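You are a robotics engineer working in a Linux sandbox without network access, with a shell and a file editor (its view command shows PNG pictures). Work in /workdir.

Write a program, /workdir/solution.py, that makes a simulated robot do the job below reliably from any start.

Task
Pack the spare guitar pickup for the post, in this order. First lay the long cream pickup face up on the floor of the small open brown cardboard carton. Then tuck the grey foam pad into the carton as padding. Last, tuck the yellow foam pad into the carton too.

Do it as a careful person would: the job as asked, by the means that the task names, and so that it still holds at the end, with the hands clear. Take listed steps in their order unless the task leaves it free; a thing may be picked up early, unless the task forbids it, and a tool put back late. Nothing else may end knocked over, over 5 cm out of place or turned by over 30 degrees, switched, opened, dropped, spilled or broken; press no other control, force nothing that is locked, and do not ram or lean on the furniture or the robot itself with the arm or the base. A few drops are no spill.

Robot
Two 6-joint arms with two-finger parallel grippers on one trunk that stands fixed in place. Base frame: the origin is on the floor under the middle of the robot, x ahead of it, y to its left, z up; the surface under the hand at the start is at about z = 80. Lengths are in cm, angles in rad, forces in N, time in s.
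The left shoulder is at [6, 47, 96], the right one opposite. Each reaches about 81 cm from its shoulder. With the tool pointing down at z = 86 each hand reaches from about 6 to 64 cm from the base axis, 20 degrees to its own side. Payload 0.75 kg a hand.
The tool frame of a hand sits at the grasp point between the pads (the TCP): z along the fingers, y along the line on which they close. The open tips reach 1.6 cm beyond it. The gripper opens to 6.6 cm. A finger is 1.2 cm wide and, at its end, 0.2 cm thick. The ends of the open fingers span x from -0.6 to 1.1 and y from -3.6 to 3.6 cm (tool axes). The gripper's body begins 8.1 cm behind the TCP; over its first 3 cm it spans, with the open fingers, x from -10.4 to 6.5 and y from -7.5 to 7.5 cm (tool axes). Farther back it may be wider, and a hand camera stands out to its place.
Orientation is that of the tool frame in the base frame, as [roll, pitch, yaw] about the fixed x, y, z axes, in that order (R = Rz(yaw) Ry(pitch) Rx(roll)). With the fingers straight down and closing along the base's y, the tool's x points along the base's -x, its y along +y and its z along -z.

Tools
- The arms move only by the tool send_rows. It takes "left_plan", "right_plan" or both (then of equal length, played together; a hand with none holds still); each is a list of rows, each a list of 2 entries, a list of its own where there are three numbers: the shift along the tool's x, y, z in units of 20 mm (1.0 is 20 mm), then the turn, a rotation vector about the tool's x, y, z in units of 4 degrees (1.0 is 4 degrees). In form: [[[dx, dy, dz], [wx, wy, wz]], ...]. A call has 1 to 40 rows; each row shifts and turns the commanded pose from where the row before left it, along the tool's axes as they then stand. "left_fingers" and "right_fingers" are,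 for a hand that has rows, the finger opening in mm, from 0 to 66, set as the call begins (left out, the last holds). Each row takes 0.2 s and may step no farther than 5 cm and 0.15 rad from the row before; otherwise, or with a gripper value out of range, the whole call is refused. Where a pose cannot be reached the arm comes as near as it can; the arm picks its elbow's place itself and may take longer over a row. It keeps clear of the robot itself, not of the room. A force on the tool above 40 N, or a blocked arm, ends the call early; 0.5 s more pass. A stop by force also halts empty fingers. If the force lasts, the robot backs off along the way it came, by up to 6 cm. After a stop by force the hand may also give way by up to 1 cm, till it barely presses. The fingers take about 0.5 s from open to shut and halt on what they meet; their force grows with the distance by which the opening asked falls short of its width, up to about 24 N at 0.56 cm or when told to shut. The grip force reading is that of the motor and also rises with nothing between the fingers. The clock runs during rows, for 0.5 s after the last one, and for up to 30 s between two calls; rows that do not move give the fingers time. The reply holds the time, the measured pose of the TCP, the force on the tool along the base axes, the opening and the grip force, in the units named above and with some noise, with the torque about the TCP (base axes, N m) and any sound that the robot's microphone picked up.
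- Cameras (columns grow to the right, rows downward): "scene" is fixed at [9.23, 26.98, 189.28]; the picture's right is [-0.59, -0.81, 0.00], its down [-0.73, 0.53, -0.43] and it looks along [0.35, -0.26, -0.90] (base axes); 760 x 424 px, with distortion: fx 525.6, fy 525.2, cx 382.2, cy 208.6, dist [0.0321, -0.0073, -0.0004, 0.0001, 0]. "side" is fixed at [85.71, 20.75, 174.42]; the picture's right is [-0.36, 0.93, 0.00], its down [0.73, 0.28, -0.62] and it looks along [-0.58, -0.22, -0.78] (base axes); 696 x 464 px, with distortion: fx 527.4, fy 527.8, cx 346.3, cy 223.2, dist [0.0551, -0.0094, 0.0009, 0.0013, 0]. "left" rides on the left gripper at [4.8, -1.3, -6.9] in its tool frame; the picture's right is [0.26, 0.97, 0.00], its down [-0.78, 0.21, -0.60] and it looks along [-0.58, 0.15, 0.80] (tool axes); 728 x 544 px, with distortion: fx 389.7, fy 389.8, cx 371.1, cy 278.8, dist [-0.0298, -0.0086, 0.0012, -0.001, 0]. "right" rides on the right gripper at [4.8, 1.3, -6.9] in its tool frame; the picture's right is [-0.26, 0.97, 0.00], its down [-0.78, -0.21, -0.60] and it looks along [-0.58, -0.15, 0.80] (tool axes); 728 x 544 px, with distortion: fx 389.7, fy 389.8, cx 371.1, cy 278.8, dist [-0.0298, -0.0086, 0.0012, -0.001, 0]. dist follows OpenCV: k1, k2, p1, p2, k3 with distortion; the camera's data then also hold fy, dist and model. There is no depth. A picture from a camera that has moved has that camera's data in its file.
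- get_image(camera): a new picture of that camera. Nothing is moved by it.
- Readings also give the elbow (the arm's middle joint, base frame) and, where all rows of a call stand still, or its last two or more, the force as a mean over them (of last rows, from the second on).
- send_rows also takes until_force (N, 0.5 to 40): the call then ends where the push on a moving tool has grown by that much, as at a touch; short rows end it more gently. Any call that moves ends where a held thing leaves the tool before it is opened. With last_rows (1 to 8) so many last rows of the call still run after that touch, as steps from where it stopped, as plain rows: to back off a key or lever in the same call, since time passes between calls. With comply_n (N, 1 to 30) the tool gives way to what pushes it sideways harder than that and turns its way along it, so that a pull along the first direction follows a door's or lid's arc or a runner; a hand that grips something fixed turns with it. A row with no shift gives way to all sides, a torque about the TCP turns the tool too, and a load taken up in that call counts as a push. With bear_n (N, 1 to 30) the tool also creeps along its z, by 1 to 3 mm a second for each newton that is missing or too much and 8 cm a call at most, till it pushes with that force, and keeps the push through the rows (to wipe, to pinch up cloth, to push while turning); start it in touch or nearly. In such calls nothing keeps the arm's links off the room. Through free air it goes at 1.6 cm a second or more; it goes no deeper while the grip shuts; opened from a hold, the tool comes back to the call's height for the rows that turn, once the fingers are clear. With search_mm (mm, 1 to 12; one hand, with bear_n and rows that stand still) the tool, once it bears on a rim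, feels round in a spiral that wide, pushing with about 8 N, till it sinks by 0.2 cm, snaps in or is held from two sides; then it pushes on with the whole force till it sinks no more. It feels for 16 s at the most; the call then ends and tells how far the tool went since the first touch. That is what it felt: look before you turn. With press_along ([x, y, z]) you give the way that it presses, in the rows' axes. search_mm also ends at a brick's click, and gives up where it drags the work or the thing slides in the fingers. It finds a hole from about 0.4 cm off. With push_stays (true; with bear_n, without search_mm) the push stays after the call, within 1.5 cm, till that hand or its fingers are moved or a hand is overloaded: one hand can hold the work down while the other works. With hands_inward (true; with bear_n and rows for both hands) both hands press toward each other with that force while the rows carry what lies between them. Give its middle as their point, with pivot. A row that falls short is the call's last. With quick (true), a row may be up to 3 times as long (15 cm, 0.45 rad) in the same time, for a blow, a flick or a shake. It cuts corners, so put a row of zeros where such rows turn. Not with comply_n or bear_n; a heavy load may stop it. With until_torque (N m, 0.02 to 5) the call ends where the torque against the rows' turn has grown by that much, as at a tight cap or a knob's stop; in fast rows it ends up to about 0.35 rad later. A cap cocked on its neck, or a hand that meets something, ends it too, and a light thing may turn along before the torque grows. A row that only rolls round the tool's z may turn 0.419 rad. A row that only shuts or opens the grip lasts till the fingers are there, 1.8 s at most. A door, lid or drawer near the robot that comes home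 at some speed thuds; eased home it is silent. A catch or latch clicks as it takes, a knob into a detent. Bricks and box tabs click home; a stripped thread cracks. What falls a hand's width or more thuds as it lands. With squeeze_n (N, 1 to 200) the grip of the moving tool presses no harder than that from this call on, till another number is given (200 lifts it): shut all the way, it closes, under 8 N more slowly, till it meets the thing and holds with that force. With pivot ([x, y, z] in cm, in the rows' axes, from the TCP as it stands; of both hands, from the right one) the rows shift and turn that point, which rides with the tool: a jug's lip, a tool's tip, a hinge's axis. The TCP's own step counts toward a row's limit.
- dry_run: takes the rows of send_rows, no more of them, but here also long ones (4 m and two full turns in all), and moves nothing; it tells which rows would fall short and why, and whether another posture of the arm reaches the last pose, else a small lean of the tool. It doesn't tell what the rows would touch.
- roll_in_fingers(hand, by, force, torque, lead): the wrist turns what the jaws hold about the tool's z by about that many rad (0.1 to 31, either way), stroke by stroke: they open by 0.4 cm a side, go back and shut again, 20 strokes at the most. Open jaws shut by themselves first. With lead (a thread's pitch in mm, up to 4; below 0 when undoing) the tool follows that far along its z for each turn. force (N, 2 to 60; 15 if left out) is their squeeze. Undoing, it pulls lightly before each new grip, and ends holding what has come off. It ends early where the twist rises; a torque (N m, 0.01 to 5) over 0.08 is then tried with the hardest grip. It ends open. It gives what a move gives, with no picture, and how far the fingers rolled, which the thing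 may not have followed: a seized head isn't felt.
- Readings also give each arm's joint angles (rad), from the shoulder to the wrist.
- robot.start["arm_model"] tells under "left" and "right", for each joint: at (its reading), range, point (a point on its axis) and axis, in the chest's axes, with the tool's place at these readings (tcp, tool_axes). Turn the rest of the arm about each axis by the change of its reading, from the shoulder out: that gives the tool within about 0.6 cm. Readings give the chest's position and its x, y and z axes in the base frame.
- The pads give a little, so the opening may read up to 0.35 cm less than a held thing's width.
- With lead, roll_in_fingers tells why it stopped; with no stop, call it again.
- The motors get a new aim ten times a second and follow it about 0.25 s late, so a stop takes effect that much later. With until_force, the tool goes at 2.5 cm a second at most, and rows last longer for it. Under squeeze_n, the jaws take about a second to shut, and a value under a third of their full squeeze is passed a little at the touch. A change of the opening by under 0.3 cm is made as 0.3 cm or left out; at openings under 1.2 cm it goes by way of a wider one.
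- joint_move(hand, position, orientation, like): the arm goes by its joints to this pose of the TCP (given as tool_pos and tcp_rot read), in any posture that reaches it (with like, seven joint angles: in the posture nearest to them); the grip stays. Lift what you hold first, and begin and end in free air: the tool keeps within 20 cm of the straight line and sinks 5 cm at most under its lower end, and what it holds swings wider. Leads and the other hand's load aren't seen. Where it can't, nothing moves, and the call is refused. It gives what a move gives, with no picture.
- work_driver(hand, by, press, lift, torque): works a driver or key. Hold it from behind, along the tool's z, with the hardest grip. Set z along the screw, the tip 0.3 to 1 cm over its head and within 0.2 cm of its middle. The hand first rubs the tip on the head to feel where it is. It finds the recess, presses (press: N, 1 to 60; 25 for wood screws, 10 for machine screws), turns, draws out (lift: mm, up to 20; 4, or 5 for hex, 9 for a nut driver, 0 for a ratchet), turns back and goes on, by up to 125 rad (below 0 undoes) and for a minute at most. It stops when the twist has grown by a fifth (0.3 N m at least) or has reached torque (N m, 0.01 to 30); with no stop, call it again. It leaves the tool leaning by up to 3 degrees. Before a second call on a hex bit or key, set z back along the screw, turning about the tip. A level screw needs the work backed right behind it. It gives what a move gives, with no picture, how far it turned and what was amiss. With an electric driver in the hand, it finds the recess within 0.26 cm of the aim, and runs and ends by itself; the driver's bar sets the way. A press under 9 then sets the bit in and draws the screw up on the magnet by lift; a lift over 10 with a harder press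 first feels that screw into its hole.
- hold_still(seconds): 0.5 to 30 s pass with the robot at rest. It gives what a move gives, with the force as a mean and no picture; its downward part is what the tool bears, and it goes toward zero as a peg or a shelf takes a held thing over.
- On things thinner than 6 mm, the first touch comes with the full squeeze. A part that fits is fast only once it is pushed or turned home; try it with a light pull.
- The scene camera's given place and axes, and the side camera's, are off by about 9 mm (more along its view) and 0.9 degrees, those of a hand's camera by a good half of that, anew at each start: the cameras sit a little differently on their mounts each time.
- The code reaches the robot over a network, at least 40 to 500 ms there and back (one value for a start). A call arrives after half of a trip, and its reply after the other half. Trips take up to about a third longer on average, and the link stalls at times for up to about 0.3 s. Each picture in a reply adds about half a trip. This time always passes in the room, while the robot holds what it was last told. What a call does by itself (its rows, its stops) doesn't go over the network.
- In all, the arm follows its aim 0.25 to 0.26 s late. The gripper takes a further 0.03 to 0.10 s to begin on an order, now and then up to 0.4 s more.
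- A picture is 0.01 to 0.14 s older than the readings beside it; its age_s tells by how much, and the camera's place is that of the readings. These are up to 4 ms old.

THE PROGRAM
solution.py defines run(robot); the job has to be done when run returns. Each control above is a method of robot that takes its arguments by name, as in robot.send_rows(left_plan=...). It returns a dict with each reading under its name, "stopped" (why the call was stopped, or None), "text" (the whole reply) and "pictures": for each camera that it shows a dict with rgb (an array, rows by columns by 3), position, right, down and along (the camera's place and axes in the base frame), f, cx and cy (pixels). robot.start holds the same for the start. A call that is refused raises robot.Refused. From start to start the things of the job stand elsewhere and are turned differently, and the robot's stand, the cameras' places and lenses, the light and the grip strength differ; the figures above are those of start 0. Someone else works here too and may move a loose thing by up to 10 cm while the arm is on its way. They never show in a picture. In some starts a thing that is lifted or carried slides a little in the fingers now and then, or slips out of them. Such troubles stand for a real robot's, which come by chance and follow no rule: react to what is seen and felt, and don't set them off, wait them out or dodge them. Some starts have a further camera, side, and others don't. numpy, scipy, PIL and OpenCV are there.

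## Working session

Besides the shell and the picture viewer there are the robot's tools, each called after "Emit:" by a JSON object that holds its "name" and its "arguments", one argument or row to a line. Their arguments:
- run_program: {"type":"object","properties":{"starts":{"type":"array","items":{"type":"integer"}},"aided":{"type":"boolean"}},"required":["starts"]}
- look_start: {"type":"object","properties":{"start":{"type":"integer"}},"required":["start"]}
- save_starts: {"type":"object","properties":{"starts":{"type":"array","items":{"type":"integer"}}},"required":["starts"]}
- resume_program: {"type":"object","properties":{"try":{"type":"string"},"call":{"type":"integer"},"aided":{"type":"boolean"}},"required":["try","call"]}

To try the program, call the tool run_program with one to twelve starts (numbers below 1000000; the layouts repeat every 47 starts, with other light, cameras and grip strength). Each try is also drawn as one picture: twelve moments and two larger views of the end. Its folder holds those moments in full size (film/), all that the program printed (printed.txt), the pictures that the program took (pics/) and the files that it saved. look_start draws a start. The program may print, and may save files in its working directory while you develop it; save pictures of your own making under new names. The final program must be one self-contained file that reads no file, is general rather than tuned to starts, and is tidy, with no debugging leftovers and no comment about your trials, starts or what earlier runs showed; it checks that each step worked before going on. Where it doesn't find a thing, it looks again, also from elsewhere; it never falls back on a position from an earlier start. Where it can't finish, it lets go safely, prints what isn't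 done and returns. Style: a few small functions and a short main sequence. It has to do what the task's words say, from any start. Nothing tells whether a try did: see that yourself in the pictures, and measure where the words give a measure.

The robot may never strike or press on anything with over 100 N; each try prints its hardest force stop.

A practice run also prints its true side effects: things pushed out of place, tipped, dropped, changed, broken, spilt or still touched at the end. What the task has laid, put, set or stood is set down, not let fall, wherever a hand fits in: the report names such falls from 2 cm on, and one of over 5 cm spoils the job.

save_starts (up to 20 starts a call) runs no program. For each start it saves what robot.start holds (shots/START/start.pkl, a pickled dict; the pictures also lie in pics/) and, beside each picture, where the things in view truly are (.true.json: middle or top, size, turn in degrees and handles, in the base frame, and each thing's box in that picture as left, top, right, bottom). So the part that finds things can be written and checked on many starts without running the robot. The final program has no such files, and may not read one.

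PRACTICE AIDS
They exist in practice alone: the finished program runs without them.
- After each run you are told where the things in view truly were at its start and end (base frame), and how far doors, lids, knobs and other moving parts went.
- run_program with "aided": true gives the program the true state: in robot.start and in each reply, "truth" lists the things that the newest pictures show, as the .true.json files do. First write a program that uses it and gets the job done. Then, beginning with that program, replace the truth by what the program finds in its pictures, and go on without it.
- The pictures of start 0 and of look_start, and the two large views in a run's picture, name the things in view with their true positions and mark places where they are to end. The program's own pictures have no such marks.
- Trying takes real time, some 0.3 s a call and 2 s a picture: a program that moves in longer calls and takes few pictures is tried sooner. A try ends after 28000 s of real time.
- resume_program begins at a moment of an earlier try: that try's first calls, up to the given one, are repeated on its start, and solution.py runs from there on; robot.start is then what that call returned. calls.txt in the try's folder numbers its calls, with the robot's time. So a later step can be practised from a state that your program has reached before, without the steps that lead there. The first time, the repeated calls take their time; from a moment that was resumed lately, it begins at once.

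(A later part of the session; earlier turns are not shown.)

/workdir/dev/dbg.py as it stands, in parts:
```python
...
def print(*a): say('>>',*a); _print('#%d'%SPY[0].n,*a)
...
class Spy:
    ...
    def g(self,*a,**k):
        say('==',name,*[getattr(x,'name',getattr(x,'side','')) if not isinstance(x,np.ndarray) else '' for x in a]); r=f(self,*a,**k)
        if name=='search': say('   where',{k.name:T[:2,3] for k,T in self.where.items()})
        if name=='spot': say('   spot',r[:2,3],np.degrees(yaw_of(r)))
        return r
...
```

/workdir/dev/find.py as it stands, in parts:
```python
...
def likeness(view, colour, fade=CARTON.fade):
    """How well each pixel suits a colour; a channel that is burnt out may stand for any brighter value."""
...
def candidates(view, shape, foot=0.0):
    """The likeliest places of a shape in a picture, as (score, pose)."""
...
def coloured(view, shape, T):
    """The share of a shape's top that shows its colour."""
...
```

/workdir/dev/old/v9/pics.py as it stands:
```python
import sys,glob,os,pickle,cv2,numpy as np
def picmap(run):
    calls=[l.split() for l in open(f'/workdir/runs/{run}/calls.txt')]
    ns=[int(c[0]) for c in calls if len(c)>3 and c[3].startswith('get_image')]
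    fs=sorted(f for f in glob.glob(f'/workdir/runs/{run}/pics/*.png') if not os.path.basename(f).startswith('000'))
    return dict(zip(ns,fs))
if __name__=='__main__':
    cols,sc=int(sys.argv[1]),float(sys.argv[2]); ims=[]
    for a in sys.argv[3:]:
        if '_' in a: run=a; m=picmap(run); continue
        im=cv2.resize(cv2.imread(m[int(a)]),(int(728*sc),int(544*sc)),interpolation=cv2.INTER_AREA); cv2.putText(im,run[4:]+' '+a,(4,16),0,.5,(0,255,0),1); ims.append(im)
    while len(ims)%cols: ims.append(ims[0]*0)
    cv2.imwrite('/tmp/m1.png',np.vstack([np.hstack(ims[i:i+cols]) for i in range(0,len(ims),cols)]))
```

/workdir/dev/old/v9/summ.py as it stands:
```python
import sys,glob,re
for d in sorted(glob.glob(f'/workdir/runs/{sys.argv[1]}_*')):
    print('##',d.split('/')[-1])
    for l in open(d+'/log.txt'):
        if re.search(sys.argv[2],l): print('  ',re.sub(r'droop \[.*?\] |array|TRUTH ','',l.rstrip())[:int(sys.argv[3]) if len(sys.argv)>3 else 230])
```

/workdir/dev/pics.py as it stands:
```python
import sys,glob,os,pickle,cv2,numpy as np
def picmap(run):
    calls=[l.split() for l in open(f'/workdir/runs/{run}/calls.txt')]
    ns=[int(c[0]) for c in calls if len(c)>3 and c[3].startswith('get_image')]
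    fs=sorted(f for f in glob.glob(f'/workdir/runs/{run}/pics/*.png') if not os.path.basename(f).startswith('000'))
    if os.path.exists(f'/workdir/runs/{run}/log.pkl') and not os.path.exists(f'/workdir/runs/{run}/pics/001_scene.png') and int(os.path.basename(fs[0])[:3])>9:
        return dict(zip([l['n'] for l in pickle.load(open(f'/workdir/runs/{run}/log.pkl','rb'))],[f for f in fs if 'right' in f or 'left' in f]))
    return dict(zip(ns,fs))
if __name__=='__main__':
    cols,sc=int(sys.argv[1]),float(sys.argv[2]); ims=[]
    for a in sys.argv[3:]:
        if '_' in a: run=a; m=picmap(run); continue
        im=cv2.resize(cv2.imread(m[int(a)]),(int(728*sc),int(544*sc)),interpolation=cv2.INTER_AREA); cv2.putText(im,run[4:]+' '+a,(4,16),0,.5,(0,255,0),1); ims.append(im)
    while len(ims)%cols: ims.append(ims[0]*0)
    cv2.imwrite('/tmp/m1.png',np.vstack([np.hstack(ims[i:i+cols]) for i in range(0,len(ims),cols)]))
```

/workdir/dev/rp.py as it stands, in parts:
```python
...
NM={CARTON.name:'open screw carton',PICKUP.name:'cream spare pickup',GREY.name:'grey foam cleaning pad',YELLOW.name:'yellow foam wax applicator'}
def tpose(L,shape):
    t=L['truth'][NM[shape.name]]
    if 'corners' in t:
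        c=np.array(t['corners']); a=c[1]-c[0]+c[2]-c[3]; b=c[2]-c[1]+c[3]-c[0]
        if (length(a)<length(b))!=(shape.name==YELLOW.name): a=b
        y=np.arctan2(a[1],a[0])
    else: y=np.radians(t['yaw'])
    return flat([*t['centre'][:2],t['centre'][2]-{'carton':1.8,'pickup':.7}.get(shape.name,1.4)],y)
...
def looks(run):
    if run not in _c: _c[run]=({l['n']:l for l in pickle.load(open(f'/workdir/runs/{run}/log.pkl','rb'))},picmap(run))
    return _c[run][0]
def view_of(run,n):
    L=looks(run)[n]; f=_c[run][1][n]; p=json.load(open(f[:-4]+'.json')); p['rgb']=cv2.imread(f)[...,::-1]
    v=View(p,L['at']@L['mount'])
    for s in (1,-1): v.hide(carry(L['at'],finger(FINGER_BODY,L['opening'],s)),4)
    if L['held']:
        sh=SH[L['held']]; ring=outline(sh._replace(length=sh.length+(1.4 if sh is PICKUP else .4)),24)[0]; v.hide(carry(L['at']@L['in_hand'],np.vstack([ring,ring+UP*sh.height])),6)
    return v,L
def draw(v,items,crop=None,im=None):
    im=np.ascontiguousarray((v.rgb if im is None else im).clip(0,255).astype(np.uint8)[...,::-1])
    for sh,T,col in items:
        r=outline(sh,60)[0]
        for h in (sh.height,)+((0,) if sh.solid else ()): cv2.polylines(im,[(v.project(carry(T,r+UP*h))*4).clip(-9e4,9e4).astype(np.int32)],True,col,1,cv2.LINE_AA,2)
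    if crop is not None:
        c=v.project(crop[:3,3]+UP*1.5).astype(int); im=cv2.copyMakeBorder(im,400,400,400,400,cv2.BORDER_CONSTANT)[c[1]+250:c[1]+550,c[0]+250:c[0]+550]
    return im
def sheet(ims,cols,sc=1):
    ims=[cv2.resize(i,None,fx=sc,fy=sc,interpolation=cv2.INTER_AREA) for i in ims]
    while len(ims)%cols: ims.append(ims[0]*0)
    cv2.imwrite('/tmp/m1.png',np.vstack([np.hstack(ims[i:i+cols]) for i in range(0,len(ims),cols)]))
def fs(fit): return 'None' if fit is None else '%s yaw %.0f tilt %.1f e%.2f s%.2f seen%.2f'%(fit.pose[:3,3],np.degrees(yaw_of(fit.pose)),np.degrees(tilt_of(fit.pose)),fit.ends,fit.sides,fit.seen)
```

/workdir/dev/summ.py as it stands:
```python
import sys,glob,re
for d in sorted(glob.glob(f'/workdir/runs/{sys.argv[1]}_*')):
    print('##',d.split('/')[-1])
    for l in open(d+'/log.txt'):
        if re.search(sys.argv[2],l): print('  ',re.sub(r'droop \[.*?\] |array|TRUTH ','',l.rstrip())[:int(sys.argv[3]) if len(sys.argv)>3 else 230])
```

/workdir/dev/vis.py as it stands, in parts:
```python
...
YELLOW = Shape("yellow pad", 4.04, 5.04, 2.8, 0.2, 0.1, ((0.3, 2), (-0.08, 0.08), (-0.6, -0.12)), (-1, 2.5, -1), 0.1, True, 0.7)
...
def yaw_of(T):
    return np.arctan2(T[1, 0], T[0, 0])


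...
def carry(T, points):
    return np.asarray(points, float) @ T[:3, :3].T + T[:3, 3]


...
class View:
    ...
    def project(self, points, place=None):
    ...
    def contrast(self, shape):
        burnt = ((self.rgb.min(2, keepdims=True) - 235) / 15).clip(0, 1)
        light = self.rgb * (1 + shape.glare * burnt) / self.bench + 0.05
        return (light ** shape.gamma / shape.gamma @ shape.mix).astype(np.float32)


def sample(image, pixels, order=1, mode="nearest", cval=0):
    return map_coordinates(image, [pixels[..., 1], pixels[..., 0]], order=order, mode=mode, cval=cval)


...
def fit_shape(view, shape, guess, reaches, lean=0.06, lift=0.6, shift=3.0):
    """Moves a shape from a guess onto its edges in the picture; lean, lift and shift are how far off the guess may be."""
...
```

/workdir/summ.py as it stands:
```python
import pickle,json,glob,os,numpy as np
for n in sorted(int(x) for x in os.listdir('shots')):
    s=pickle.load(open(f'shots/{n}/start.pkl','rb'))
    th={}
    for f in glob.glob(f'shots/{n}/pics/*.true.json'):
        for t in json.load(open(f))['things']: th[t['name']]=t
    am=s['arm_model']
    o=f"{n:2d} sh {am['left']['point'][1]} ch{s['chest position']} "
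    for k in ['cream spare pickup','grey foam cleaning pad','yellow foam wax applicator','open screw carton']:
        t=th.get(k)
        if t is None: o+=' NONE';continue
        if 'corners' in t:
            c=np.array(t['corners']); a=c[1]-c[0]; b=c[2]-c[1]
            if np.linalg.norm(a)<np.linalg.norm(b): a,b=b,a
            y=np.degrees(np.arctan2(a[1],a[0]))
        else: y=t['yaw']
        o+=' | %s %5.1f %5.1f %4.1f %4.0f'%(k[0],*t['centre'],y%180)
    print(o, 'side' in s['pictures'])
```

Emit:
{"name": "run_program", "arguments": {
  "starts": [16,7,8,9,10,12],
  "aided": true
}}

```text
start 16: the program ran to its end; ended at 169 s after 128 calls; force stops 0; side effects: none; picture: runs/013_start16/film.png
truly, at the start (base frame, cm): cream spare pickup middle [40.3, -18.1, 80.7], turned -14.0 degrees; screw box top [54.8, -1.7, 80.4], turned 103.0 degrees; grey foam cleaning pad middle [43.8, -10.0, 81.4]; open screw carton middle [54.8, -1.7, 81.8], turned 103.0 degrees; yellow foam wax applicator middle [34.4, -26.5, 81.4]; nine volt battery middle [36.5, -4.3, 80.8], turned -90.0 degrees; third tuning peg middle [64.8, 26.7, 83.3], turned to 0.0 degrees (shut 0.0, open 360.0); red test probe middle [69.5, 5.0, 80.6], turned -90.0 degrees; third string post middle [67.9, 26.7, 85.7], turned to 0.0 degrees (shut 0.0, open 360.0); black test probe middle [69.5, 13.0, 80.6], turned -90.0 degrees; second tuning peg middle [64.8, 30.1, 83.3], turned to 0.0 degrees (shut 0.0, open 360.0); second string post middle [67.9, 30.1, 85.7], turned to 0.0 degrees (shut 0.0, open 360.0); first tuning peg middle [64.8, 33.5, 83.3], turned to 0.0 degrees (shut 0.0, open 360.0)
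truly, at the end (base frame, cm): cream spare pickup middle [51.3, -4.7, 81.1], turned 99.0 degrees; screw box top [53.4, -3.9, 80.4], turned 98.0 degrees; grey foam cleaning pad middle [54.7, -6.0, 81.8]; open screw carton middle [53.4, -3.9, 81.8], turned 98.0 degrees; yellow foam wax applicator middle [53.8, -0.6, 82.0]; rubber stamp middle [60.0, -51.0, 83.9], turned -90.0 degrees; ink pad lid middle [58.5, -61.5, 81.4], turned to -0.0 degrees (shut 0.0, open 115.0); black ink pad middle [58.7, -61.5, 80.6], turned -90.0 degrees
truly, parts that move: third tuning peg turns from 0 (shut) to 360 (open) degrees: 0 at the start, 0 to 0 on the way, 0 at the end; third string post turns from 0 (shut) to 360 (open) degrees: 0 at the start, 0 to 0 on the way, 0 at the end; second tuning peg turns from 0 (shut) to 360 (open) degrees: 0 at the start, 0 to 0 on the way, 0 at the end; second string post turns from 0 (shut) to 360 (open) degrees: 0 at the start, 0 to 0 on the way, 0 at the end; first tuning peg turns from 0 (shut) to 360 (open) degrees: 0 at the start, 0 to 0 on the way, 0 at the end; ink pad lid turns from 0 (shut) to 115 (open) degrees: -0 at the start, -0 to -0 on the way, -0 at the end; control plate tone knob turns from 0 (shut) to 300 (open) degrees: 0 at the start, 0 to 0 on the way, 0 at the end; control plate volume knob turns from 0 (shut) to 300 (open) degrees: 0 at the start, 0 to 0 on the way, 0 at the end
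#18 Trying again: the right arm stopped: stopped in row 7 (right hand): the held thing left the tool; the commanded pose is now the measured one
end t169 right TRUTH carton [53.4 -3.9] 98 z81.8 | pick [-0.5   2.19] z81.1 yaw1 top81.9 0 | grey [-2.26 -1.  ] z81.8 yaw0 top83.2  | yell [ 3.21 -0.86] z82.0 yaw3 top83.4

start 7: the program ran to its end; ended at 274 s after 172 calls; force stops 0; side effects: none; picture: runs/013_start7/film.png
truly, at the start (base frame, cm): cream spare pickup middle [37.8, -1.3, 80.7], turned 101.0 degrees; screw box top [47.1, -1.0, 80.4], turned 55.0 degrees; grey foam cleaning pad middle [38.6, 30.8, 81.4]; open screw carton middle [47.1, -1.0, 81.8], turned 55.0 degrees; yellow foam wax applicator middle [42.4, -14.1, 81.4]; nine volt battery middle [35.4, 11.8, 80.8], turned -90.0 degrees; white index card middle [58.0, -14.0, 80.0], turned -90.0 degrees; maple finish sample middle [62.0, -28.0, 80.6], turned -86.0 degrees; red test probe middle [64.5, 10.0, 80.6], turned -90.0 degrees
truly, at the end (base frame, cm): cream spare pickup middle [47.0, 10.8, 81.1], turned 57.0 degrees; screw box top [48.3, 8.7, 80.4], turned 57.0 degrees; grey foam cleaning pad middle [50.3, 9.9, 81.8]; open screw carton middle [48.3, 8.7, 81.8], turned 57.0 degrees; yellow foam wax applicator middle [47.2, 5.5, 81.8]; ink pad lid middle [53.5, -56.5, 81.4], turned to -0.0 degrees (shut 0.0, open 115.0); rubber stamp middle [55.0, -46.0, 83.9], turned -90.0 degrees; black ink pad middle [53.7, -56.5, 80.6], turned -90.0 degrees; first tuning peg middle [59.9, 38.5, 83.3], turned to 0.0 degrees (shut 0.0, open 360.0); second tuning peg middle [59.9, 35.1, 83.3], turned to 0.0 degrees (shut 0.0, open 360.0); first string post middle [62.9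, 38.5, 85.7], turned to 0.0 degrees (shut 0.0, open 360.0); third tuning peg middle [59.8, 31.7, 83.3], turned to 0.0 degrees (shut 0.0, open 360.0); second string post middle [62.9, 35.1, 85.7], turned to 0.0 degrees (shut 0.0, open 360.0)
truly, parts that move: first tuning peg turns from 0 (shut) to 360 (open) degrees: 0 at the start, 0 to 0 on the way, 0 at the end; second tuning peg turns from 0 (shut) to 360 (open) degrees: 0 at the start, 0 to 0 on the way, 0 at the end; first string post turns from 0 (shut) to 360 (open) degrees: 0 at the start, 0 to 0 on the way, 0 at the end; third tuning peg turns from 0 (shut) to 360 (open) degrees: 0 at the start, 0 to 0 on the way, 0 at the end; second string post turns from 0 (shut) to 360 (open) degrees: 0 at the start, 0 to 0 on the way, 0 at the end; ink pad lid turns from 0 (shut) to 115 (open) degrees: -0 at the start, -0 to -0 on the way, -0 at the end; control plate tone knob turns from 0 (shut) to 300 (open) degrees: 0 at the start, 0 to 0 on the way, 0 at the end; third string post turns from 0 (shut) to 360 (open) degrees: 0 at the start, 0 to 0 on the way, 0 at the end
#23 Trying again: the carton is not where it was
#49 Trying again: the left arm stopped: stopped in row 7 (left hand): the held thing left the tool; the commanded pose is now the measured one
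end t274 left TRUTH carton [48.3  8.7] -123 z81.8 | pick [-1.05  2.23] z81.1 yaw0 top81.9 0 | grey [-2.1  -1.02] z81.8 yaw0 top83.2  | yell [ 3.28 -0.82] z81.8 yaw-2 top83.2

start 8: the program ran to its end; ended at 353 s after 202 calls; force stops 0; side effects: none; picture: runs/013_start8/film.png
truly, at the start (base frame, cm): cream spare pickup middle [32.9, -20.1, 80.7], turned 52.0 degrees; screw box top [46.7, -2.1, 80.4], turned -112.0 degrees; grey foam cleaning pad middle [50.7, 15.9, 81.4]; open screw carton middle [46.7, -2.1, 81.8], turned -112.0 degrees; yellow foam wax applicator middle [47.0, -13.7, 81.4]; nine volt battery middle [36.5, 8.4, 80.8], turned -90.0 degrees; white index card middle [63.0, -14.0, 80.0], turned -90.0 degrees; red test probe middle [69.5, 10.0, 80.6], turned -90.0 degrees; third tuning peg middle [64.8, 31.7, 83.3], turned to 0.0 degrees (shut 0.0, open 360.0); black test probe middle [69.5, 18.0, 80.6], turned -90.0 degrees; third string post middle [67.9, 31.7, 85.7], turned to 0.0 degrees (shut 0.0, open 360.0); maple finish sample middle [67.0, -28.0, 80.6], turned -86.0 degrees; second tuning peg middle [64.8, 35.1, 83.3], turned to 0.0 degrees (shut 0.0, open 360.0)
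truly, at the end (base frame, cm): cream spare pickup middle [44.1, -2.3, 81.1], turned 69.0 degrees; screw box top [46.5, -2.3, 80.4], turned -111.0 degrees; grey foam cleaning pad middle [46.7, -4.7, 81.8]; open screw carton middle [46.5, -2.3, 81.8], turned -111.0 degrees; yellow foam wax applicator middle [48.4, 0.4, 81.9]; ink pad lid middle [58.5, -56.5, 81.4], turned to -0.0 degrees (shut 0.0, open 115.0); rubber stamp middle [60.0, -46.0, 83.9], turned -90.0 degrees; black ink pad middle [58.7, -56.5, 80.6], turned -90.0 degrees
truly, parts that move: third tuning peg turns from 0 (shut) to 360 (open) degrees: 0 at the start, 0 to 0 on the way, 0 at the end; third string post turns from 0 (shut) to 360 (open) degrees: 0 at the start, 0 to 0 on the way, 0 at the end; second tuning peg turns from 0 (shut) to 360 (open) degrees: 0 at the start, 0 to 0 on the way, 0 at the end; ink pad lid turns from 0 (shut) to 115 (open) degrees: -0 at the start, -0 to -0 on the way, -0 at the end; control plate tone knob turns from 0 (shut) to 300 (open) degrees: 0 at the start, 0 to 0 on the way, 0 at the end; control plate volume knob turns from 0 (shut) to 300 (open) degrees: 0 at the start, 0 to 0 on the way, 0 at the end; sixth string post turns from 0 (shut) to 360 (open) degrees: -0 at the start, -0 to -0 on the way, -0 at the end; second string post turns from 0 (shut) to 360 (open) degrees: 0 at the start, 0 to 0 on the way, 0 at the end
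#17 Trying again: the pickup is not where it was
#110 Trying again: the yellow pad is not where it was
#121 Trying again: the yellow pad is not where it was
#130 Trying again: the yellow pad is not where it was
#139 Trying again: the yellow pad is not where it was
end t353 right TRUTH carton [46.5 -2.3] 69 z81.8 | pick [-0.86  2.24] z81.1 yaw-0 top81.9 0 | grey [-2.17 -1.05] z81.8 yaw-3 top83.2  | yell [ 3.2  -0.81] z81.9 yaw2 top83.3

start 9: the program ran to its end; ended at 135 s after 106 calls; force stops 0; side effects: none; picture: runs/013_start9/film.png
truly, at the start (base frame, cm): cream spare pickup middle [25.5, 0.4, 80.7], turned 128.0 degrees; screw box top [45.8, -0.3, 80.4], turned 2.0 degrees; grey foam cleaning pad middle [45.1, 24.0, 81.4]; open screw carton middle [45.8, -0.3, 81.8], turned 2.0 degrees; yellow foam wax applicator middle [33.2, -10.2, 81.4]; nine volt battery middle [31.5, 16.0, 80.8], turned -90.0 degrees; third tuning peg middle [59.8, 21.7, 83.3], turned to 0.0 degrees (shut 0.0, open 360.0); second tuning peg middle [59.8, 25.1, 83.3], turned to 0.0 degrees (shut 0.0, open 360.0); third string post middle [62.9, 21.7, 85.7], turned to 0.0 degrees (shut 0.0, open 360.0); first tuning peg middle [59.8, 28.5, 83.3], turned to 0.0 degrees (shut 0.0, open 360.0); second string post middle [62.9, 25.1, 85.7], turned to 0.0 degrees (shut 0.0, open 360.0); first string post middle [62.9, 28.5, 85.7], turned to 0.0 degrees (shut 0.0, open 360.0); sixth string post middle [67.1, 21.7, 85.7], turned to -0.0 degrees (shut 0.0, open 360.0); black test probe middle [64.5, 8.0, 80.6], turned -90.0 degrees; fifth string post middle [67.1, 25.1, 85.7], turned to -0.0 degrees (shut 0.0, open 360.0); fourth string post middle [67.1,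 28.5, 85.7], turned to -0.0 degrees (shut 0.0, open 360.0)
truly, at the end (base frame, cm): cream spare pickup middle [44.2, 2.2, 81.1], turned -175.0 degrees; screw box top [45.5, 0.1, 80.4], turned 5.0 degrees; grey foam cleaning pad middle [43.4, -1.2, 81.8]; open screw carton middle [45.5, 0.1, 81.8], turned 5.0 degrees; yellow foam wax applicator middle [48.6, -0.5, 82.1]; rubber stamp middle [55.0, -56.0, 83.9], turned -90.0 degrees; ink pad lid middle [53.5, -66.5, 81.4], turned to -0.0 degrees (shut 0.0, open 115.0); nine volt battery middle [31.5, 16.0, 80.8], turned -90.0 degrees; black ink pad middle [53.7, -66.5, 80.6], turned -90.0 degrees; maple finish sample middle [62.0, -38.0, 80.6], turned -86.0 degrees
truly, parts that move: third tuning peg turns from 0 (shut) to 360 (open) degrees: 0 at the start, 0 to 0 on the way, 0 at the end; second tuning peg turns from 0 (shut) to 360 (open) degrees: 0 at the start, 0 to 0 on the way, 0 at the end; third string post turns from 0 (shut) to 360 (open) degrees: 0 at the start, 0 to 0 on the way, 0 at the end; first tuning peg turns from 0 (shut) to 360 (open) degrees: 0 at the start, 0 to 0 on the way, 0 at the end; second string post turns from 0 (shut) to 360 (open) degrees: 0 at the start, 0 to 0 on the way, 0 at the end; first string post turns from 0 (shut) to 360 (open) degrees: 0 at the start, 0 to 0 on the way, 0 at the end; sixth string post turns from 0 (shut) to 360 (open) degrees: -0 at the start, -0 to -0 on the way, -0 at the end; fifth string post turns from 0 (shut) to 360 (open) degrees: -0 at the start, -0 to -0 on the way, -0 at the end
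end t135 left TRUTH carton [45.5  0.1] 5 z81.8 | pick [-1.11  2.21] z81.1 yaw-0 top81.9 0 | grey [-2.21 -1.11] z81.8 yaw-4 top83.2  | yell [ 3.04 -0.87] z82.1 yaw1 top83.7

start 10: the program ran to its end; ended at 144 s after 112 calls; force stops 0; side effects: none; picture: runs/013_start10/film.png
truly, at the start (base frame, cm): cream spare pickup middle [27.6, -21.5, 80.7], turned -118.0 degrees; screw box top [43.3, -23.3, 80.4], turned -147.0 degrees; grey foam cleaning pad middle [46.3, -3.9, 81.4]; open screw carton middle [43.3, -23.3, 81.8], turned -147.0 degrees; yellow foam wax applicator middle [34.3, -36.5, 81.4]; rubber stamp middle [55.0, -56.0, 83.9], turned -90.0 degrees; first tuning peg middle [59.8, 28.5, 83.3], turned to 0.0 degrees (shut 0.0, open 360.0); cork-faced neck rest middle [65.0, 40.0, 81.8], turned -90.0 degrees; maple finish sample middle [62.0, -38.0, 80.6], turned -86.0 degrees; second tuning peg middle [59.8, 25.1, 83.3], turned to 0.0 degrees (shut 0.0, open 360.0); white index card middle [58.0, -24.0, 80.0], turned -90.0 degrees; ink pad lid middle [53.5, -66.5, 81.4], turned to -0.0 degrees (shut 0.0, open 115.0); third tuning peg middle [59.8, 21.7, 83.3], turned to 0.0 degrees (shut 0.0, open 360.0); black ink pad middle [53.7, -66.5, 80.6], turned -90.0 degrees; fourth tuning peg middle [70.2, 28.5, 83.3], turned to -0.0 degrees (shut 0.0, open 360.0); fifth tuning peg middle [70.2, 25.1, 83.3], turned to -0.0 degrees (shut 0.0, open 360.0)
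truly, at the end (base frame, cm): cream spare pickup middle [43.7, -26.2, 81.1], turned -147.0 degrees; screw box top [43.3, -23.7, 80.4], turned -147.0 degrees; grey foam cleaning pad middle [40.8, -24.1, 82.1]; open screw carton middle [43.3, -23.7, 81.8], turned -147.0 degrees; yellow foam wax applicator middle [45.2, -21.4, 82.1]; rubber stamp middle [55.0, -56.0, 83.9], turned -90.0 degrees; ink pad lid middle [53.5, -66.5, 81.4], turned to -0.0 degrees (shut 0.0, open 115.0); black ink pad middle [53.7, -66.5, 80.6], turned -90.0 degrees
truly, parts that move: first tuning peg turns from 0 (shut) to 360 (open) degrees: 0 at the start, 0 to 0 on the way, 0 at the end; second tuning peg turns from 0 (shut) to 360 (open) degrees: 0 at the start, 0 to 0 on the way, 0 at the end; ink pad lid turns from 0 (shut) to 115 (open) degrees: -0 at the start, -0 to -0 on the way, -0 at the end; third tuning peg turns from 0 (shut) to 360 (open) degrees: 0 at the start, 0 to 0 on the way, 0 at the end; fourth tuning peg turns from 0 (shut) to 360 (open) degrees: -0 at the start, -0 to -0 on the way, -0 at the end; fifth tuning peg turns from 0 (shut) to 360 (open) degrees: -0 at the start, -0 to -0 on the way, -0 at the end; control plate tone knob turns from 0 (shut) to 300 (open) degrees: 0 at the start, 0 to 0 on the way, 0 at the end; control plate volume knob turns from 0 (shut) to 300 (open) degrees: 0 at the start, 0 to 0 on the way, 0 at the end
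end t144 right TRUTH carton [ 43.3 -23.7] 33 z81.8 | pick [-1.03  2.31] z81.1 yaw0 top81.9 0 | grey [-2.31 -1.03] z82.1 yaw4 top83.8  | yell [ 2.85 -0.89] z82.1 yaw8 top83.9

start 12: the program ran to its end; ended at 161 s after 118 calls; force stops 0; side effects: none; picture: runs/013_start12/film.png
truly, at the start (base frame, cm): cream spare pickup middle [29.4, -23.4, 80.7], turned 0.0 degrees; screw box top [40.9, -11.6, 80.4], turned 70.0 degrees; grey foam cleaning pad middle [35.4, 4.3, 81.4]; open screw carton middle [40.9, -11.6, 81.8], turned 70.0 degrees; yellow foam wax applicator middle [32.5, -33.7, 81.4]; nine volt battery middle [31.5, -7.1, 80.8], turned -90.0 degrees; rubber stamp middle [55.0, -46.0, 83.9], turned -90.0 degrees; ink pad lid middle [53.5, -56.5, 81.4], turned to -0.0 degrees (shut 0.0, open 115.0); black ink pad middle [53.7, -56.5, 80.6], turned -90.0 degrees; white index card middle [58.0, -14.0, 80.0], turned -90.0 degrees; maple finish sample middle [62.0, -28.0, 80.6], turned -86.0 degrees; red test probe middle [64.5, 10.0, 80.6], turned -90.0 degrees
truly, at the end (base frame, cm): cream spare pickup middle [38.4, -11.7, 81.1], turned 70.0 degrees; screw box top [40.9, -11.5, 80.4], turned 70.0 degrees; grey foam cleaning pad middle [41.4, -14.0, 81.8]; open screw carton middle [40.9, -11.5, 81.8], turned 70.0 degrees; yellow foam wax applicator middle [42.8, -8.9, 81.8]; ink pad lid middle [53.5, -56.5, 81.4], turned to -0.0 degrees (shut 0.0, open 115.0); rubber stamp middle [55.0, -46.0, 83.9], turned -90.0 degrees; black ink pad middle [53.7, -56.5, 80.6], turned -90.0 degrees; first tuning peg middle [59.8, 38.5, 83.3], turned to 0.0 degrees (shut 0.0, open 360.0); second tuning peg middle [59.8, 35.1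, 83.3], turned to 0.0 degrees (shut 0.0, open 360.0); first string post middle [62.9, 38.5, 85.7], turned to 0.0 degrees (shut 0.0, open 360.0); third tuning peg middle [59.8, 31.7, 83.3], turned to 0.0 degrees (shut 0.0, open 360.0); second string post middle [62.9, 35.1, 85.7], turned to 0.0 degrees (shut 0.0, open 360.0)
truly, parts that move: ink pad lid turns from 0 (shut) to 115 (open) degrees: -0 at the start, -0 to -0 on the way, -0 at the end; first tuning peg turns from 0 (shut) to 360 (open) degrees: 0 at the start, 0 to 0 on the way, 0 at the end; second tuning peg turns from 0 (shut) to 360 (open) degrees: 0 at the start, 0 to 0 on the way, 0 at the end; third tuning peg turns from 0 (shut) to 360 (open) degrees: 0 at the start, 0 to 0 on the way, 0 at the end; first string post turns from 0 (shut) to 360 (open) degrees: 0 at the start, 0 to 0 on the way, 0 at the end; second string post turns from 0 (shut) to 360 (open) degrees: 0 at the start, 0 to 0 on the way, 0 at the end; control plate tone knob turns from 0 (shut) to 300 (open) degrees: 0 at the start, 0 to 0 on the way, 0 at the end; control plate volume knob turns from 0 (shut) to 300 (open) degrees: 0 at the start, 0 to 0 on the way, 0 at the end
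end t161 right TRUTH carton [ 40.9 -11.5] 70 z81.8 | pick [-1.04  2.28] z81.1 yaw-0 top81.9 0 | grey [-2.18 -1.32] z81.8 yaw0 top83.2  | yell [ 3.09 -0.9 ] z81.8 yaw2 top83.2
```

```bash
cd /workdir/dev; python3 summ.py 013 "lying|== (press|spread)" 215 | sed 's/carton //; s/| pick.*| grey/| grey/' | cut -c1-200; echo; grep -n "#1[0-4][0-9] \|#1[0-9] " ../runs/013_start8/log.txt | grep -v " to \[" | grep "where\|fit rec [yp]\|>>\|search" | cut -c1-220; grep "pic o\|== l\|== sp\|== pr" ../runs/013_start16/log.txt | cut -c1-60
```

```text
## 013_start10
   #36 t46    lying pickup (([-1.14,  0.44,  0.52]), ([-1.,  1.])) [ 43.3 -23.3] 33 z81.8 | pick [-1.13  0.46] z81.1 yaw0 top81.9 0
   #36 t46 == spread
   #45 t59    lying pickup (([-0.99,  2.28,  0.29]), ([ 1., -1.])) [ 43.3 -23.4] 34 z81.8 | pick [-1.01  2.21] z81.1 yaw-1 top81.9 0
   #74 t93    lying grey pad (([-1.94, -0.93,  0.2 ]), ([ 1., -2.])) [ 43.1 -23.5] 34 z81.8 | grey [-2.02 -0.76] z81.8 yaw1 top83.2
   #103 t128    lying yellow pad (([ 3.36, -0.8 ,  2.21]), ([22., -9.])) [ 43.2 -23.6] 34 z81.8 | grey [-2.19 -0.87] z81.8 yaw1 top83.2  | yell [ 2.94 -0.43] z83.5 yaw2
   #103 t128 == press yellow pad
   #110 t139    lying yellow pad (([ 2.34, -0.95,  1.06]), ([-4., -4.])) [ 43.3 -23.7] 33 z81.8 | grey [-2.31 -1.03] z82.1 yaw4 top83.8  | yell [ 2.85 -0.89] z82.1 yaw8 
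## 013_start12
   #32 t44    lying pickup (([-0.94,  0.39,  0.33]), ([ 1., -0.])) [ 40.9 -11.7] 70 z81.8 | pick [-1.03  0.48] z81.1 yaw-0 top81.9 0
   #32 t44 == spread
   #41 t57    lying pickup (([-1.  ,  2.28,  0.43]), ([0., 0.])) [ 41.  -11.7] 69 z81.8 | pick [-0.99  2.3 ] z81.1 yaw-0 top81.9 0
   #68 t95    lying grey pad (([-1.84, -1.04,  0.28]), ([-0.,  0.])) [ 41.1 -11.8] 68 z81.8 | grey [-1.8  -1.16] z81.8 yaw1 top83.2
   #95 t125    lying yellow pad (([ 2.43, -1.13,  1.94]), ([  7., -19.])) [ 41.1 -11.8] 69 z81.8 | grey [-2.26 -1.08] z81.8 yaw1 top83.2  | yell [ 2.96 -0.47] z83.4 yaw
   #95 t125 == press yellow pad
   #102 t135    lying yellow pad (([ 2.3 , -0.84,  1.53]), ([-3., -9.])) [ 40.9 -11.6] 70 z81.8 | grey [-2.15 -1.1 ] z82.6 yaw-2 top84.8  | yell [ 3.08 -0.58] z82.9 yaw
   #102 t135 == press yellow pad
   #109 t146    lying yellow pad (([ 2.75, -0.47,  0.94]), ([-1.,  8.])) [ 40.9 -11.5] 70 z81.8 | grey [-2.08 -1.29] z81.9 yaw-2 top83.3  | yell [ 3.06 -0.8 ] z82.1 yaw
   #109 t146 == press yellow pad
   #116 t156    lying yellow pad (([ 3.21, -0.72,  0.31]), ([4., 3.])) [ 40.9 -11.5] 70 z81.8 | grey [-2.18 -1.32] z81.8 yaw0 top83.2  | yell [ 3.09 -0.9 ] z81.8 yaw2 t
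## 013_start16
   #21 t36    lying pickup None [54.8 -1.7] 103 z81.8
   #46 t71    lying pickup (([-0.79, -0.53,  0.5 ]), ([ 1., -1.])) [54.2 -2.5] 100 z81.8 | pick [-0.61 -0.6 ] z81.1 yaw2 top81.9 0
   #46 t71 == spread
   #55 t84    lying pickup (([-0.7 ,  2.17,  0.5 ]), ([ 1., -0.])) [54.4 -2.5] 101 z81.8 | pick [-0.5   2.13] z81.1 yaw1 top81.9 0
   #84 t113    lying grey pad (([-2.22, -0.96,  0.31]), ([0., 0.])) [54.1 -3.1] 98 z81.8 | grey [-2.16 -1.01] z81.8 yaw-7 top83.2
   #119 t151    lying yellow pad (([ 3.36, -1.45,  1.21]), ([ -6., -16.])) [53.7 -3.8] 97 z81.8 | grey [-2.14 -1.05] z81.8 yaw-3 top83.2  | yell [ 3.02 -0.87] z82.9 yaw-
   #119 t151 == press yellow pad
   #126 t164    lying yellow pad (([ 3.93, -1.14,  0.08]), ([4., 0.])) [53.4 -3.9] 98 z81.8 | grey [-2.26 -1.  ] z81.8 yaw0 top83.2  | yell [ 3.21 -0.86] z82.0 yaw3 top8
## 013_start7
   #38 t68    lying pickup None [48.6  8.5] -124 z81.8
   #52 t89    lying pickup None [48.6  8.5] -124 z81.8
   #77 t126    lying pickup (([-1.02,  0.6 ,  0.57]), ([-0., -1.])) [48.6  8.6] -124 z81.8 | pick [-0.97  0.53] z81.1 yaw-0 top81.9 0
   #77 t126 == spread
   #86 t140    lying pickup (([-1.05,  2.27,  0.51]), ([ 1., -0.])) [48.7  8.5] -123 z81.8 | pick [-0.97  2.18] z81.1 yaw0 top81.9 0
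   #113 t176    lying grey pad (([-2.16, -0.96,  0.29]), ([0., 0.])) [48.8  8.7] -121 z81.8 | grey [-2.09 -0.96] z81.8 yaw0 top83.2
   #163 t253    lying yellow pad (([ 3.38, -1.2 ,  1.95]), ([ 17., -21.])) [48.6  8.5] -121 z81.8 | grey [-2.14 -1.04] z81.8 yaw0 top83.2  | yell [ 3.31 -0.71] z83.0 yaw
   #163 t253 == press yellow pad
   #170 t268    lying yellow pad (([ 3.2 , -0.75,  0.51]), ([ 1., -1.])) [48.3  8.7] -123 z81.8 | grey [-2.1  -1.02] z81.8 yaw0 top83.2  | yell [ 3.28 -0.82] z81.8 yaw-2
## 013_start8
   #49 t77    lying pickup (([-1.05,  0.58,  0.5 ]), ([1., 0.])) [46.7 -2.1] 68 z81.8 | pick [-0.99  0.57] z81.1 yaw-0 top81.9 0
   #49 t77 == spread
   #58 t93    lying pickup (([-0.86,  2.27,  0.37]), ([ 2., -0.])) [46.7 -2.1] 69 z81.8 | pick [-0.9   2.33] z81.1 yaw0 top81.9 0
   #106 t173    lying grey pad (([-2.13, -1.1 ,  0.26]), ([1., 1.])) [46.7 -2.2] 69 z81.8 | grey [-2.13 -1.14] z81.8 yaw-3 top83.2
   #193 t334    lying yellow pad (([ 2.95, -1.07,  1.52]), ([ -2., -13.])) [46.6 -2.3] 69 z81.8 | grey [-2.17 -1.05] z81.8 yaw-3 top83.2  | yell [ 3.2  -0.81] z82.9 yaw1
   #193 t334 == press yellow pad
   #200 t347    lying yellow pad (([ 3.15, -0.8 ,  0.45]), ([4., 0.])) [46.5 -2.3] 69 z81.8 | grey [-2.17 -1.05] z81.8 yaw-3 top83.2  | yell [ 3.2  -0.81] z81.9 yaw2 to
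## 013_start9
   #32 t42    lying pickup (([-0.96,  0.27,  0.48]), ([1., 1.])) [45.6 -0.3] 2 z81.8 | pick [-0.79  0.33] z81.1 yaw1 top81.9 0
   #32 t42 == spread
   #41 t56    lying pickup (([-1.21,  2.22,  0.71]), ([-1.,  0.])) [45.7 -0.1] 2 z81.8 | pick [-0.92  2.33] z81.1 yaw0 top81.9 0
   #68 t88    lying grey pad (([-2.32, -1.04,  0.28]), ([ 1., -2.])) [45.4 -0.2] 2 z81.8 | grey [-2.13 -0.93] z81.8 yaw-4 top83.2
   #97 t118    lying yellow pad (([ 2.83, -0.42,  1.46]), ([13.,  5.])) [45.6 -0.1] 4 z81.8 | grey [-2.18 -1.05] z81.8 yaw-3 top83.2  | yell [ 3.26 -0.63] z82.6 yaw2 to
   #97 t118 == press yellow pad
   #104 t129    lying yellow pad (([ 2.99, -0.67,  0.61]), ([-0.,  4.])) [45.5  0.1] 5 z81.8 | grey [-2.21 -1.11] z81.8 yaw-4 top83.2  | yell [ 3.04 -0.87] z82.1 yaw1 t

12:#11 t23    fit rec pickup [ 32.78 -20.41  80.35] yaw 49 tilt 1.6 e1.00 s1.00 seen1.00 col0.99
14:#13 t25    fit rec pickup [ 32.87 -20.37  80.31] yaw 50 tilt 0.3 e1.00 s1.00 seen1.00 col0.99
17:#15 t28    fit rec pickup [ 32.84 -20.42  80.1 ] yaw 49 tilt 0.3 e1.00 s1.00 seen1.00 col0.99
19:#17 t30    fit rec pickup None
20:#17 t30 >> Trying again: the pickup is not where it was
139:#110 t178    fit rec yellow pad None
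140:#110 t178 >> Trying again: the yellow pad is not where it was
147:#113 t183 == search 
149:#117 t188    where {'carton': array([47.04, -2.49]), 'yellow pad': array([ 46.75, -11.75])}
151:#119 t194    fit rec yellow pad [ 56.45 -14.68  82.35] yaw 141 tilt 24.1 e0.90 s0.70 seen0.89 col0.34
153:#121 t199    fit rec yellow pad None
154:#121 t199 >> Trying again: the yellow pad is not where it was
161:#124 t206 == search 
163:#128 t211    where {'carton': array([47.06, -2.45]), 'yellow pad': array([ 46.75, -11.75])}
165:#130 t217    fit rec yellow pad None
166:#130 t217 >> Trying again: the yellow pad is not where it was
173:#133 t222 == search 
175:#137 t227    where {'carton': array([47.09, -2.51]), 'yellow pad': array([ 46.75, -11.75])}
177:#139 t233    fit rec yellow pad None
178:#139 t233 >> Trying again: the yellow pad is not where it was
185:#142 t238 == search 
#41 t64    pic o 1.72 TRUTH carton [54.8 -1.8] 103 z81.8 | p
#41 t64 == let_go right  
#43 t66    pic o 2.32 TRUTH carton [54.6 -2. ] 101 z81.8 | p
#46 t71 == spread 
#51 t78    pic o 3.4 TRUTH carton [54.4 -2.5] 101 z81.8 | pi
#79 t107    pic o 2.85 TRUTH carton [54.5 -2.7] 100 z81.8 | 
#79 t107 == let_go right  
#81 t109    pic o 4.46 TRUTH carton [54.4 -2.7] 100 z81.8 | 
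#108 t139    pic o 3.61 TRUTH carton [54.1 -3.1] 98 z81.8 | 
#108 t139 == let_go right  
#110 t140    pic o 4.79 TRUTH carton [54. -3.] 99 z81.8 | pi
#113 t144    pic o 5.12 TRUTH carton [53.9 -3.6] 99 z81.9 | 
#116 t147    pic o 5.58 TRUTH carton [53.7 -3.8] 97 z81.8 | 
#119 t151 == press yellow pad  
#123 t158    pic o 2.36 TRUTH carton [53.7 -3.8] 97 z81.8 | 
```

```bash
cd /workdir/dev; python3 pics.py 3 0.7 013_start8 15 17 110 119 130 013_start10 110; sed -n '15,19p;137,139p;149,151p;186,192p' ../runs/013_start8/log.txt | cut -c1-200; python3 -c "
from rp import *
for n in (15,17,110,119,130): L=looks('013_start8')[n]; print(n,[(k[:6],L['truth'][k]['centre']) for k in NM.values()])"
```

```text
#13 t25 == pick_up right pickup 
#14 t28    r to [ 32.12 -21.24  87.31] err [0.12 0.16 0.37] rot 0.9 tilt 10 F [-8. -8.  1.] o 6.59 0.1
#15 t28    fit rec pickup [ 32.84 -20.42  80.1 ] yaw 49 tilt 0.3 e1.00 s1.00 seen1.00 col0.99
#16 t30    r to [ 32.4  -20.93  84.4 ] err [0.2  0.19 0.16] rot 1.1 tilt 10 F [2. 1. 7.] o 3.4 0.0
#17 t30    fit rec pickup None
#108 t175 == fetch yellow pad
#109 t178    r to [ 42.28 -14.33  89.79] err [-0.02  0.02  0.25] rot 0.7 tilt 18 F [12. 13. -1.] o 6.55 0.1
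#110 t178    fit rec yellow pad None
#117 t188    where {'carton': array([47.04, -2.49]), 'yellow pad': array([ 46.75, -11.75])}
#118 t194    r to [ 42.28 -14.33  89.79] err [-0.08 -0.05 -0.02] rot 0.3 tilt 18 F [-11. -10.   1.] o 6.55 0.0
#119 t194    fit rec yellow pad [ 56.45 -14.68  82.35] yaw 141 tilt 24.1 e0.90 s0.70 seen0.89 col0.34
#143 t243    r to [ 24.01 -50.   100.  ] err [-0.01 -0.02  0.56] rot 2.1 tilt 0 F [ 8.  0. -0.] o 6.55 0.1
#147 t249    l to [ 36.  22. 100.] err [-0.02  0.62 -0.58] rot 0.7 tilt 0 F [-11.  10.  -6.] o 6.55 0.0
#149 t253    l to [ 24.01  50.   100.  ] err [-0.04  0.09  0.23] rot 2.7 tilt 0 F [10.  0.  5.] o 6.55 0.1
#150 t256    r to [ 36. -22. 100.] err [-0.09 -0.07 -0.03] rot 0.2 tilt 0 F [-12.  -9.  -6.] o 6.55 0.2
#152 t260    r to [ 24.01 -50.   100.  ] err [-0.36  0.11  0.14] rot 1.4 tilt 0 F [12. -1.  4.] o 6.55 0.1
#153 t262    l to [ 36.  42. 100.] err [-0.47  0.43 -0.81] rot 0.8 tilt 0 F [-12.   4.  -6.] o 6.55 0.1
#155 t265    l to [ 24.01  50.   100.  ] err [0.04 0.1  0.24] rot 2.3 tilt 0 F [11.  0.  4.] o 6.55 0.1
15 [('open s', [46.7, -2.1, 81.8]), ('cream ', [32.9, -20.1, 80.7]), ('grey f', [50.7, 15.9, 81.4]), ('yellow', [47.0, -13.7, 81.4])]
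17 [('open s', [46.7, -2.1, 81.8]), ('cream ', [33.4, -10.4, 80.7]), ('grey f', [50.7, 15.9, 81.4]), ('yellow', [47.0, -13.7, 81.4])]
110 [('open s', [46.7, -2.2, 81.8]), ('cream ', [44.3, -2.2, 81.1]), ('grey f', [47.0, -4.6, 81.8]), ('yellow', [47.0, -13.7, 81.4])]
119 [('open s', [46.7, -2.2, 81.8]), ('cream ', [44.3, -2.2, 81.1]), ('grey f', [47.0, -4.6, 81.8]), ('yellow', [47.0, -13.7, 81.4])]
130 [('open s', [46.7, -2.2, 81.8]), ('cream ', [44.3, -2.2, 81.1]), ('grey f', [47.0, -4.6, 81.8]), ('yellow', [47.0, -13.7, 81.4])]
```

View /tmp/m1.png

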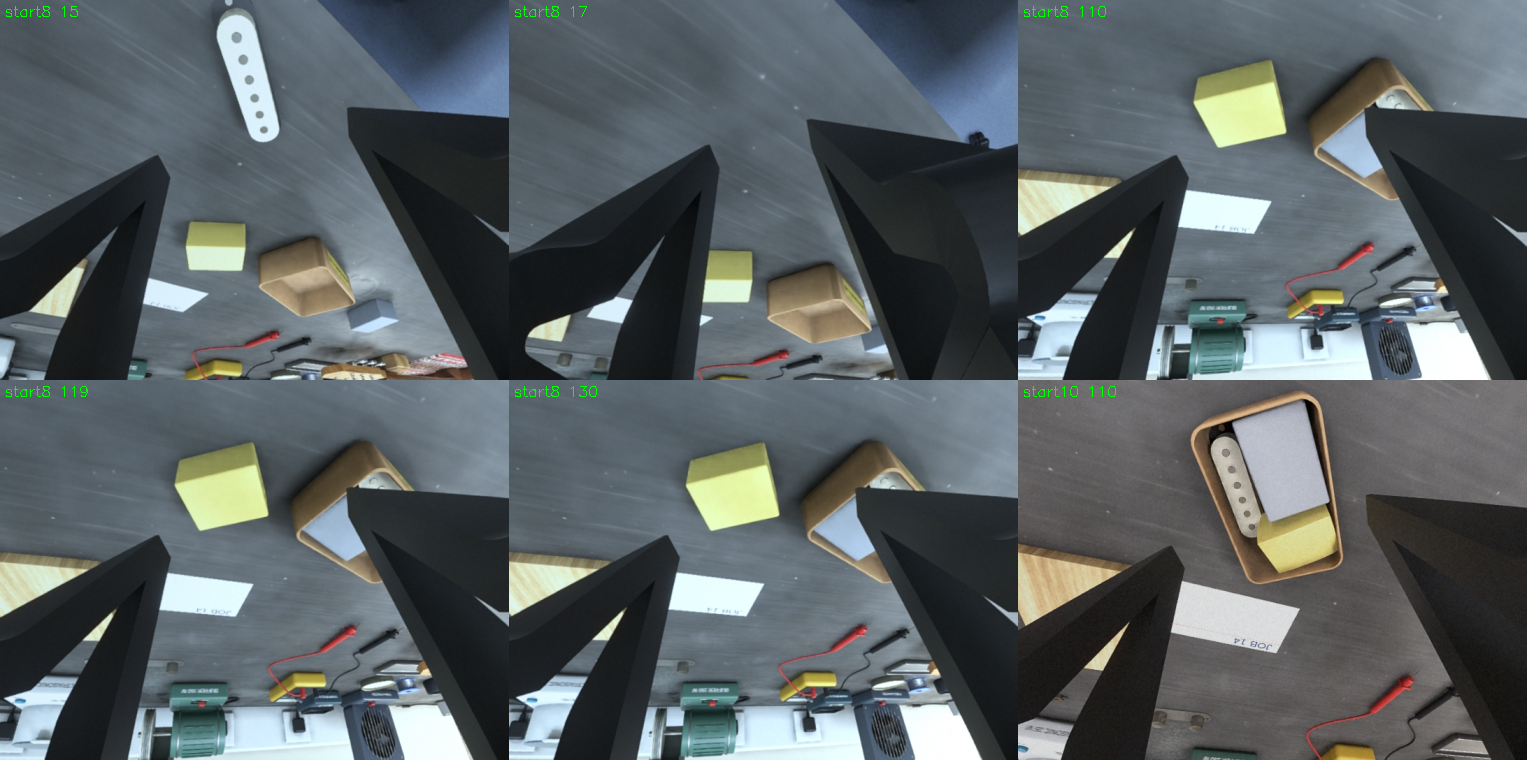

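```bash
cd /workdir/dev; python3 - <<'E'
from rp import *
v,L=view_of('013_start8',110); T=tpose(L,YELLOW); g=L['where']['yellow pad']; print(T[:3,3],np.degrees(yaw_of(T)),g[:3,3],np.degrees(yaw_of(g)),v.bench)
print([(round(float(s),2),X[:2,3],round(np.degrees(yaw_of(X)))) for s,X in candidates(v,YELLOW)])
for G,r in ((T,(12,7,4)),(g,(12,7,4)),(g,(40,28,20,12,7,4))):
    f=fit_shape(v,YELLOW,G,r); print(fs(f),coloured(v,YELLOW,f.pose))
p=v.project(carry(T,np.array([[0,0,2.8],[1,1,2.8],[-2,0,1.4]]))); l=np.log((v.rgb+1)/v.bench); r,gg,b=[sample(l[...,k],p) for k in range(3)]; print(gg,r-gg,b-gg)
c=v.contrast(YELLOW); c=((c-np.median(c))*100+100).clip(0,255)
sheet([draw(v,[(YELLOW,T,(0,255,0)),(YELLOW,g,(0,0,255)),(YELLOW,f.pose,(255,0,0))]),np.dstack([c]*3).astype(np.uint8),np.dstack([likeness(v,YELLOW.colour)*255]*3).astype(np.uint8)],3,.7)
E
```

```text
[ 47.  -13.7  80. ] -148.49573328079583 [ 46.75 -11.75  80.  ] 29.999999999999996 [ 97.81 109.59 118.08]
[(0.9, array([ 46.5, -14.5]), 112), (0.51, array([ 57.5 , -27.75]), 52), (0.38, array([ 58.5 , -15.25]), 82)]
[ 47.19 -14.16  79.78] yaw -151 tilt 1.6 e1.00 s1.00 seen1.00 1.0
[ 45.84 -12.65  80.34] yaw 33 tilt 0.6 e0.42 s0.02 seen1.00 0.6022669792175293
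[ 45.85 -11.55  79.7 ] yaw 26 tilt 1.7 e0.42 s0.07 seen1.00 0.425
[0.81 0.81 0.81] [0.05 0.04 0.05] [-0.46 -0.44 -0.46]
```

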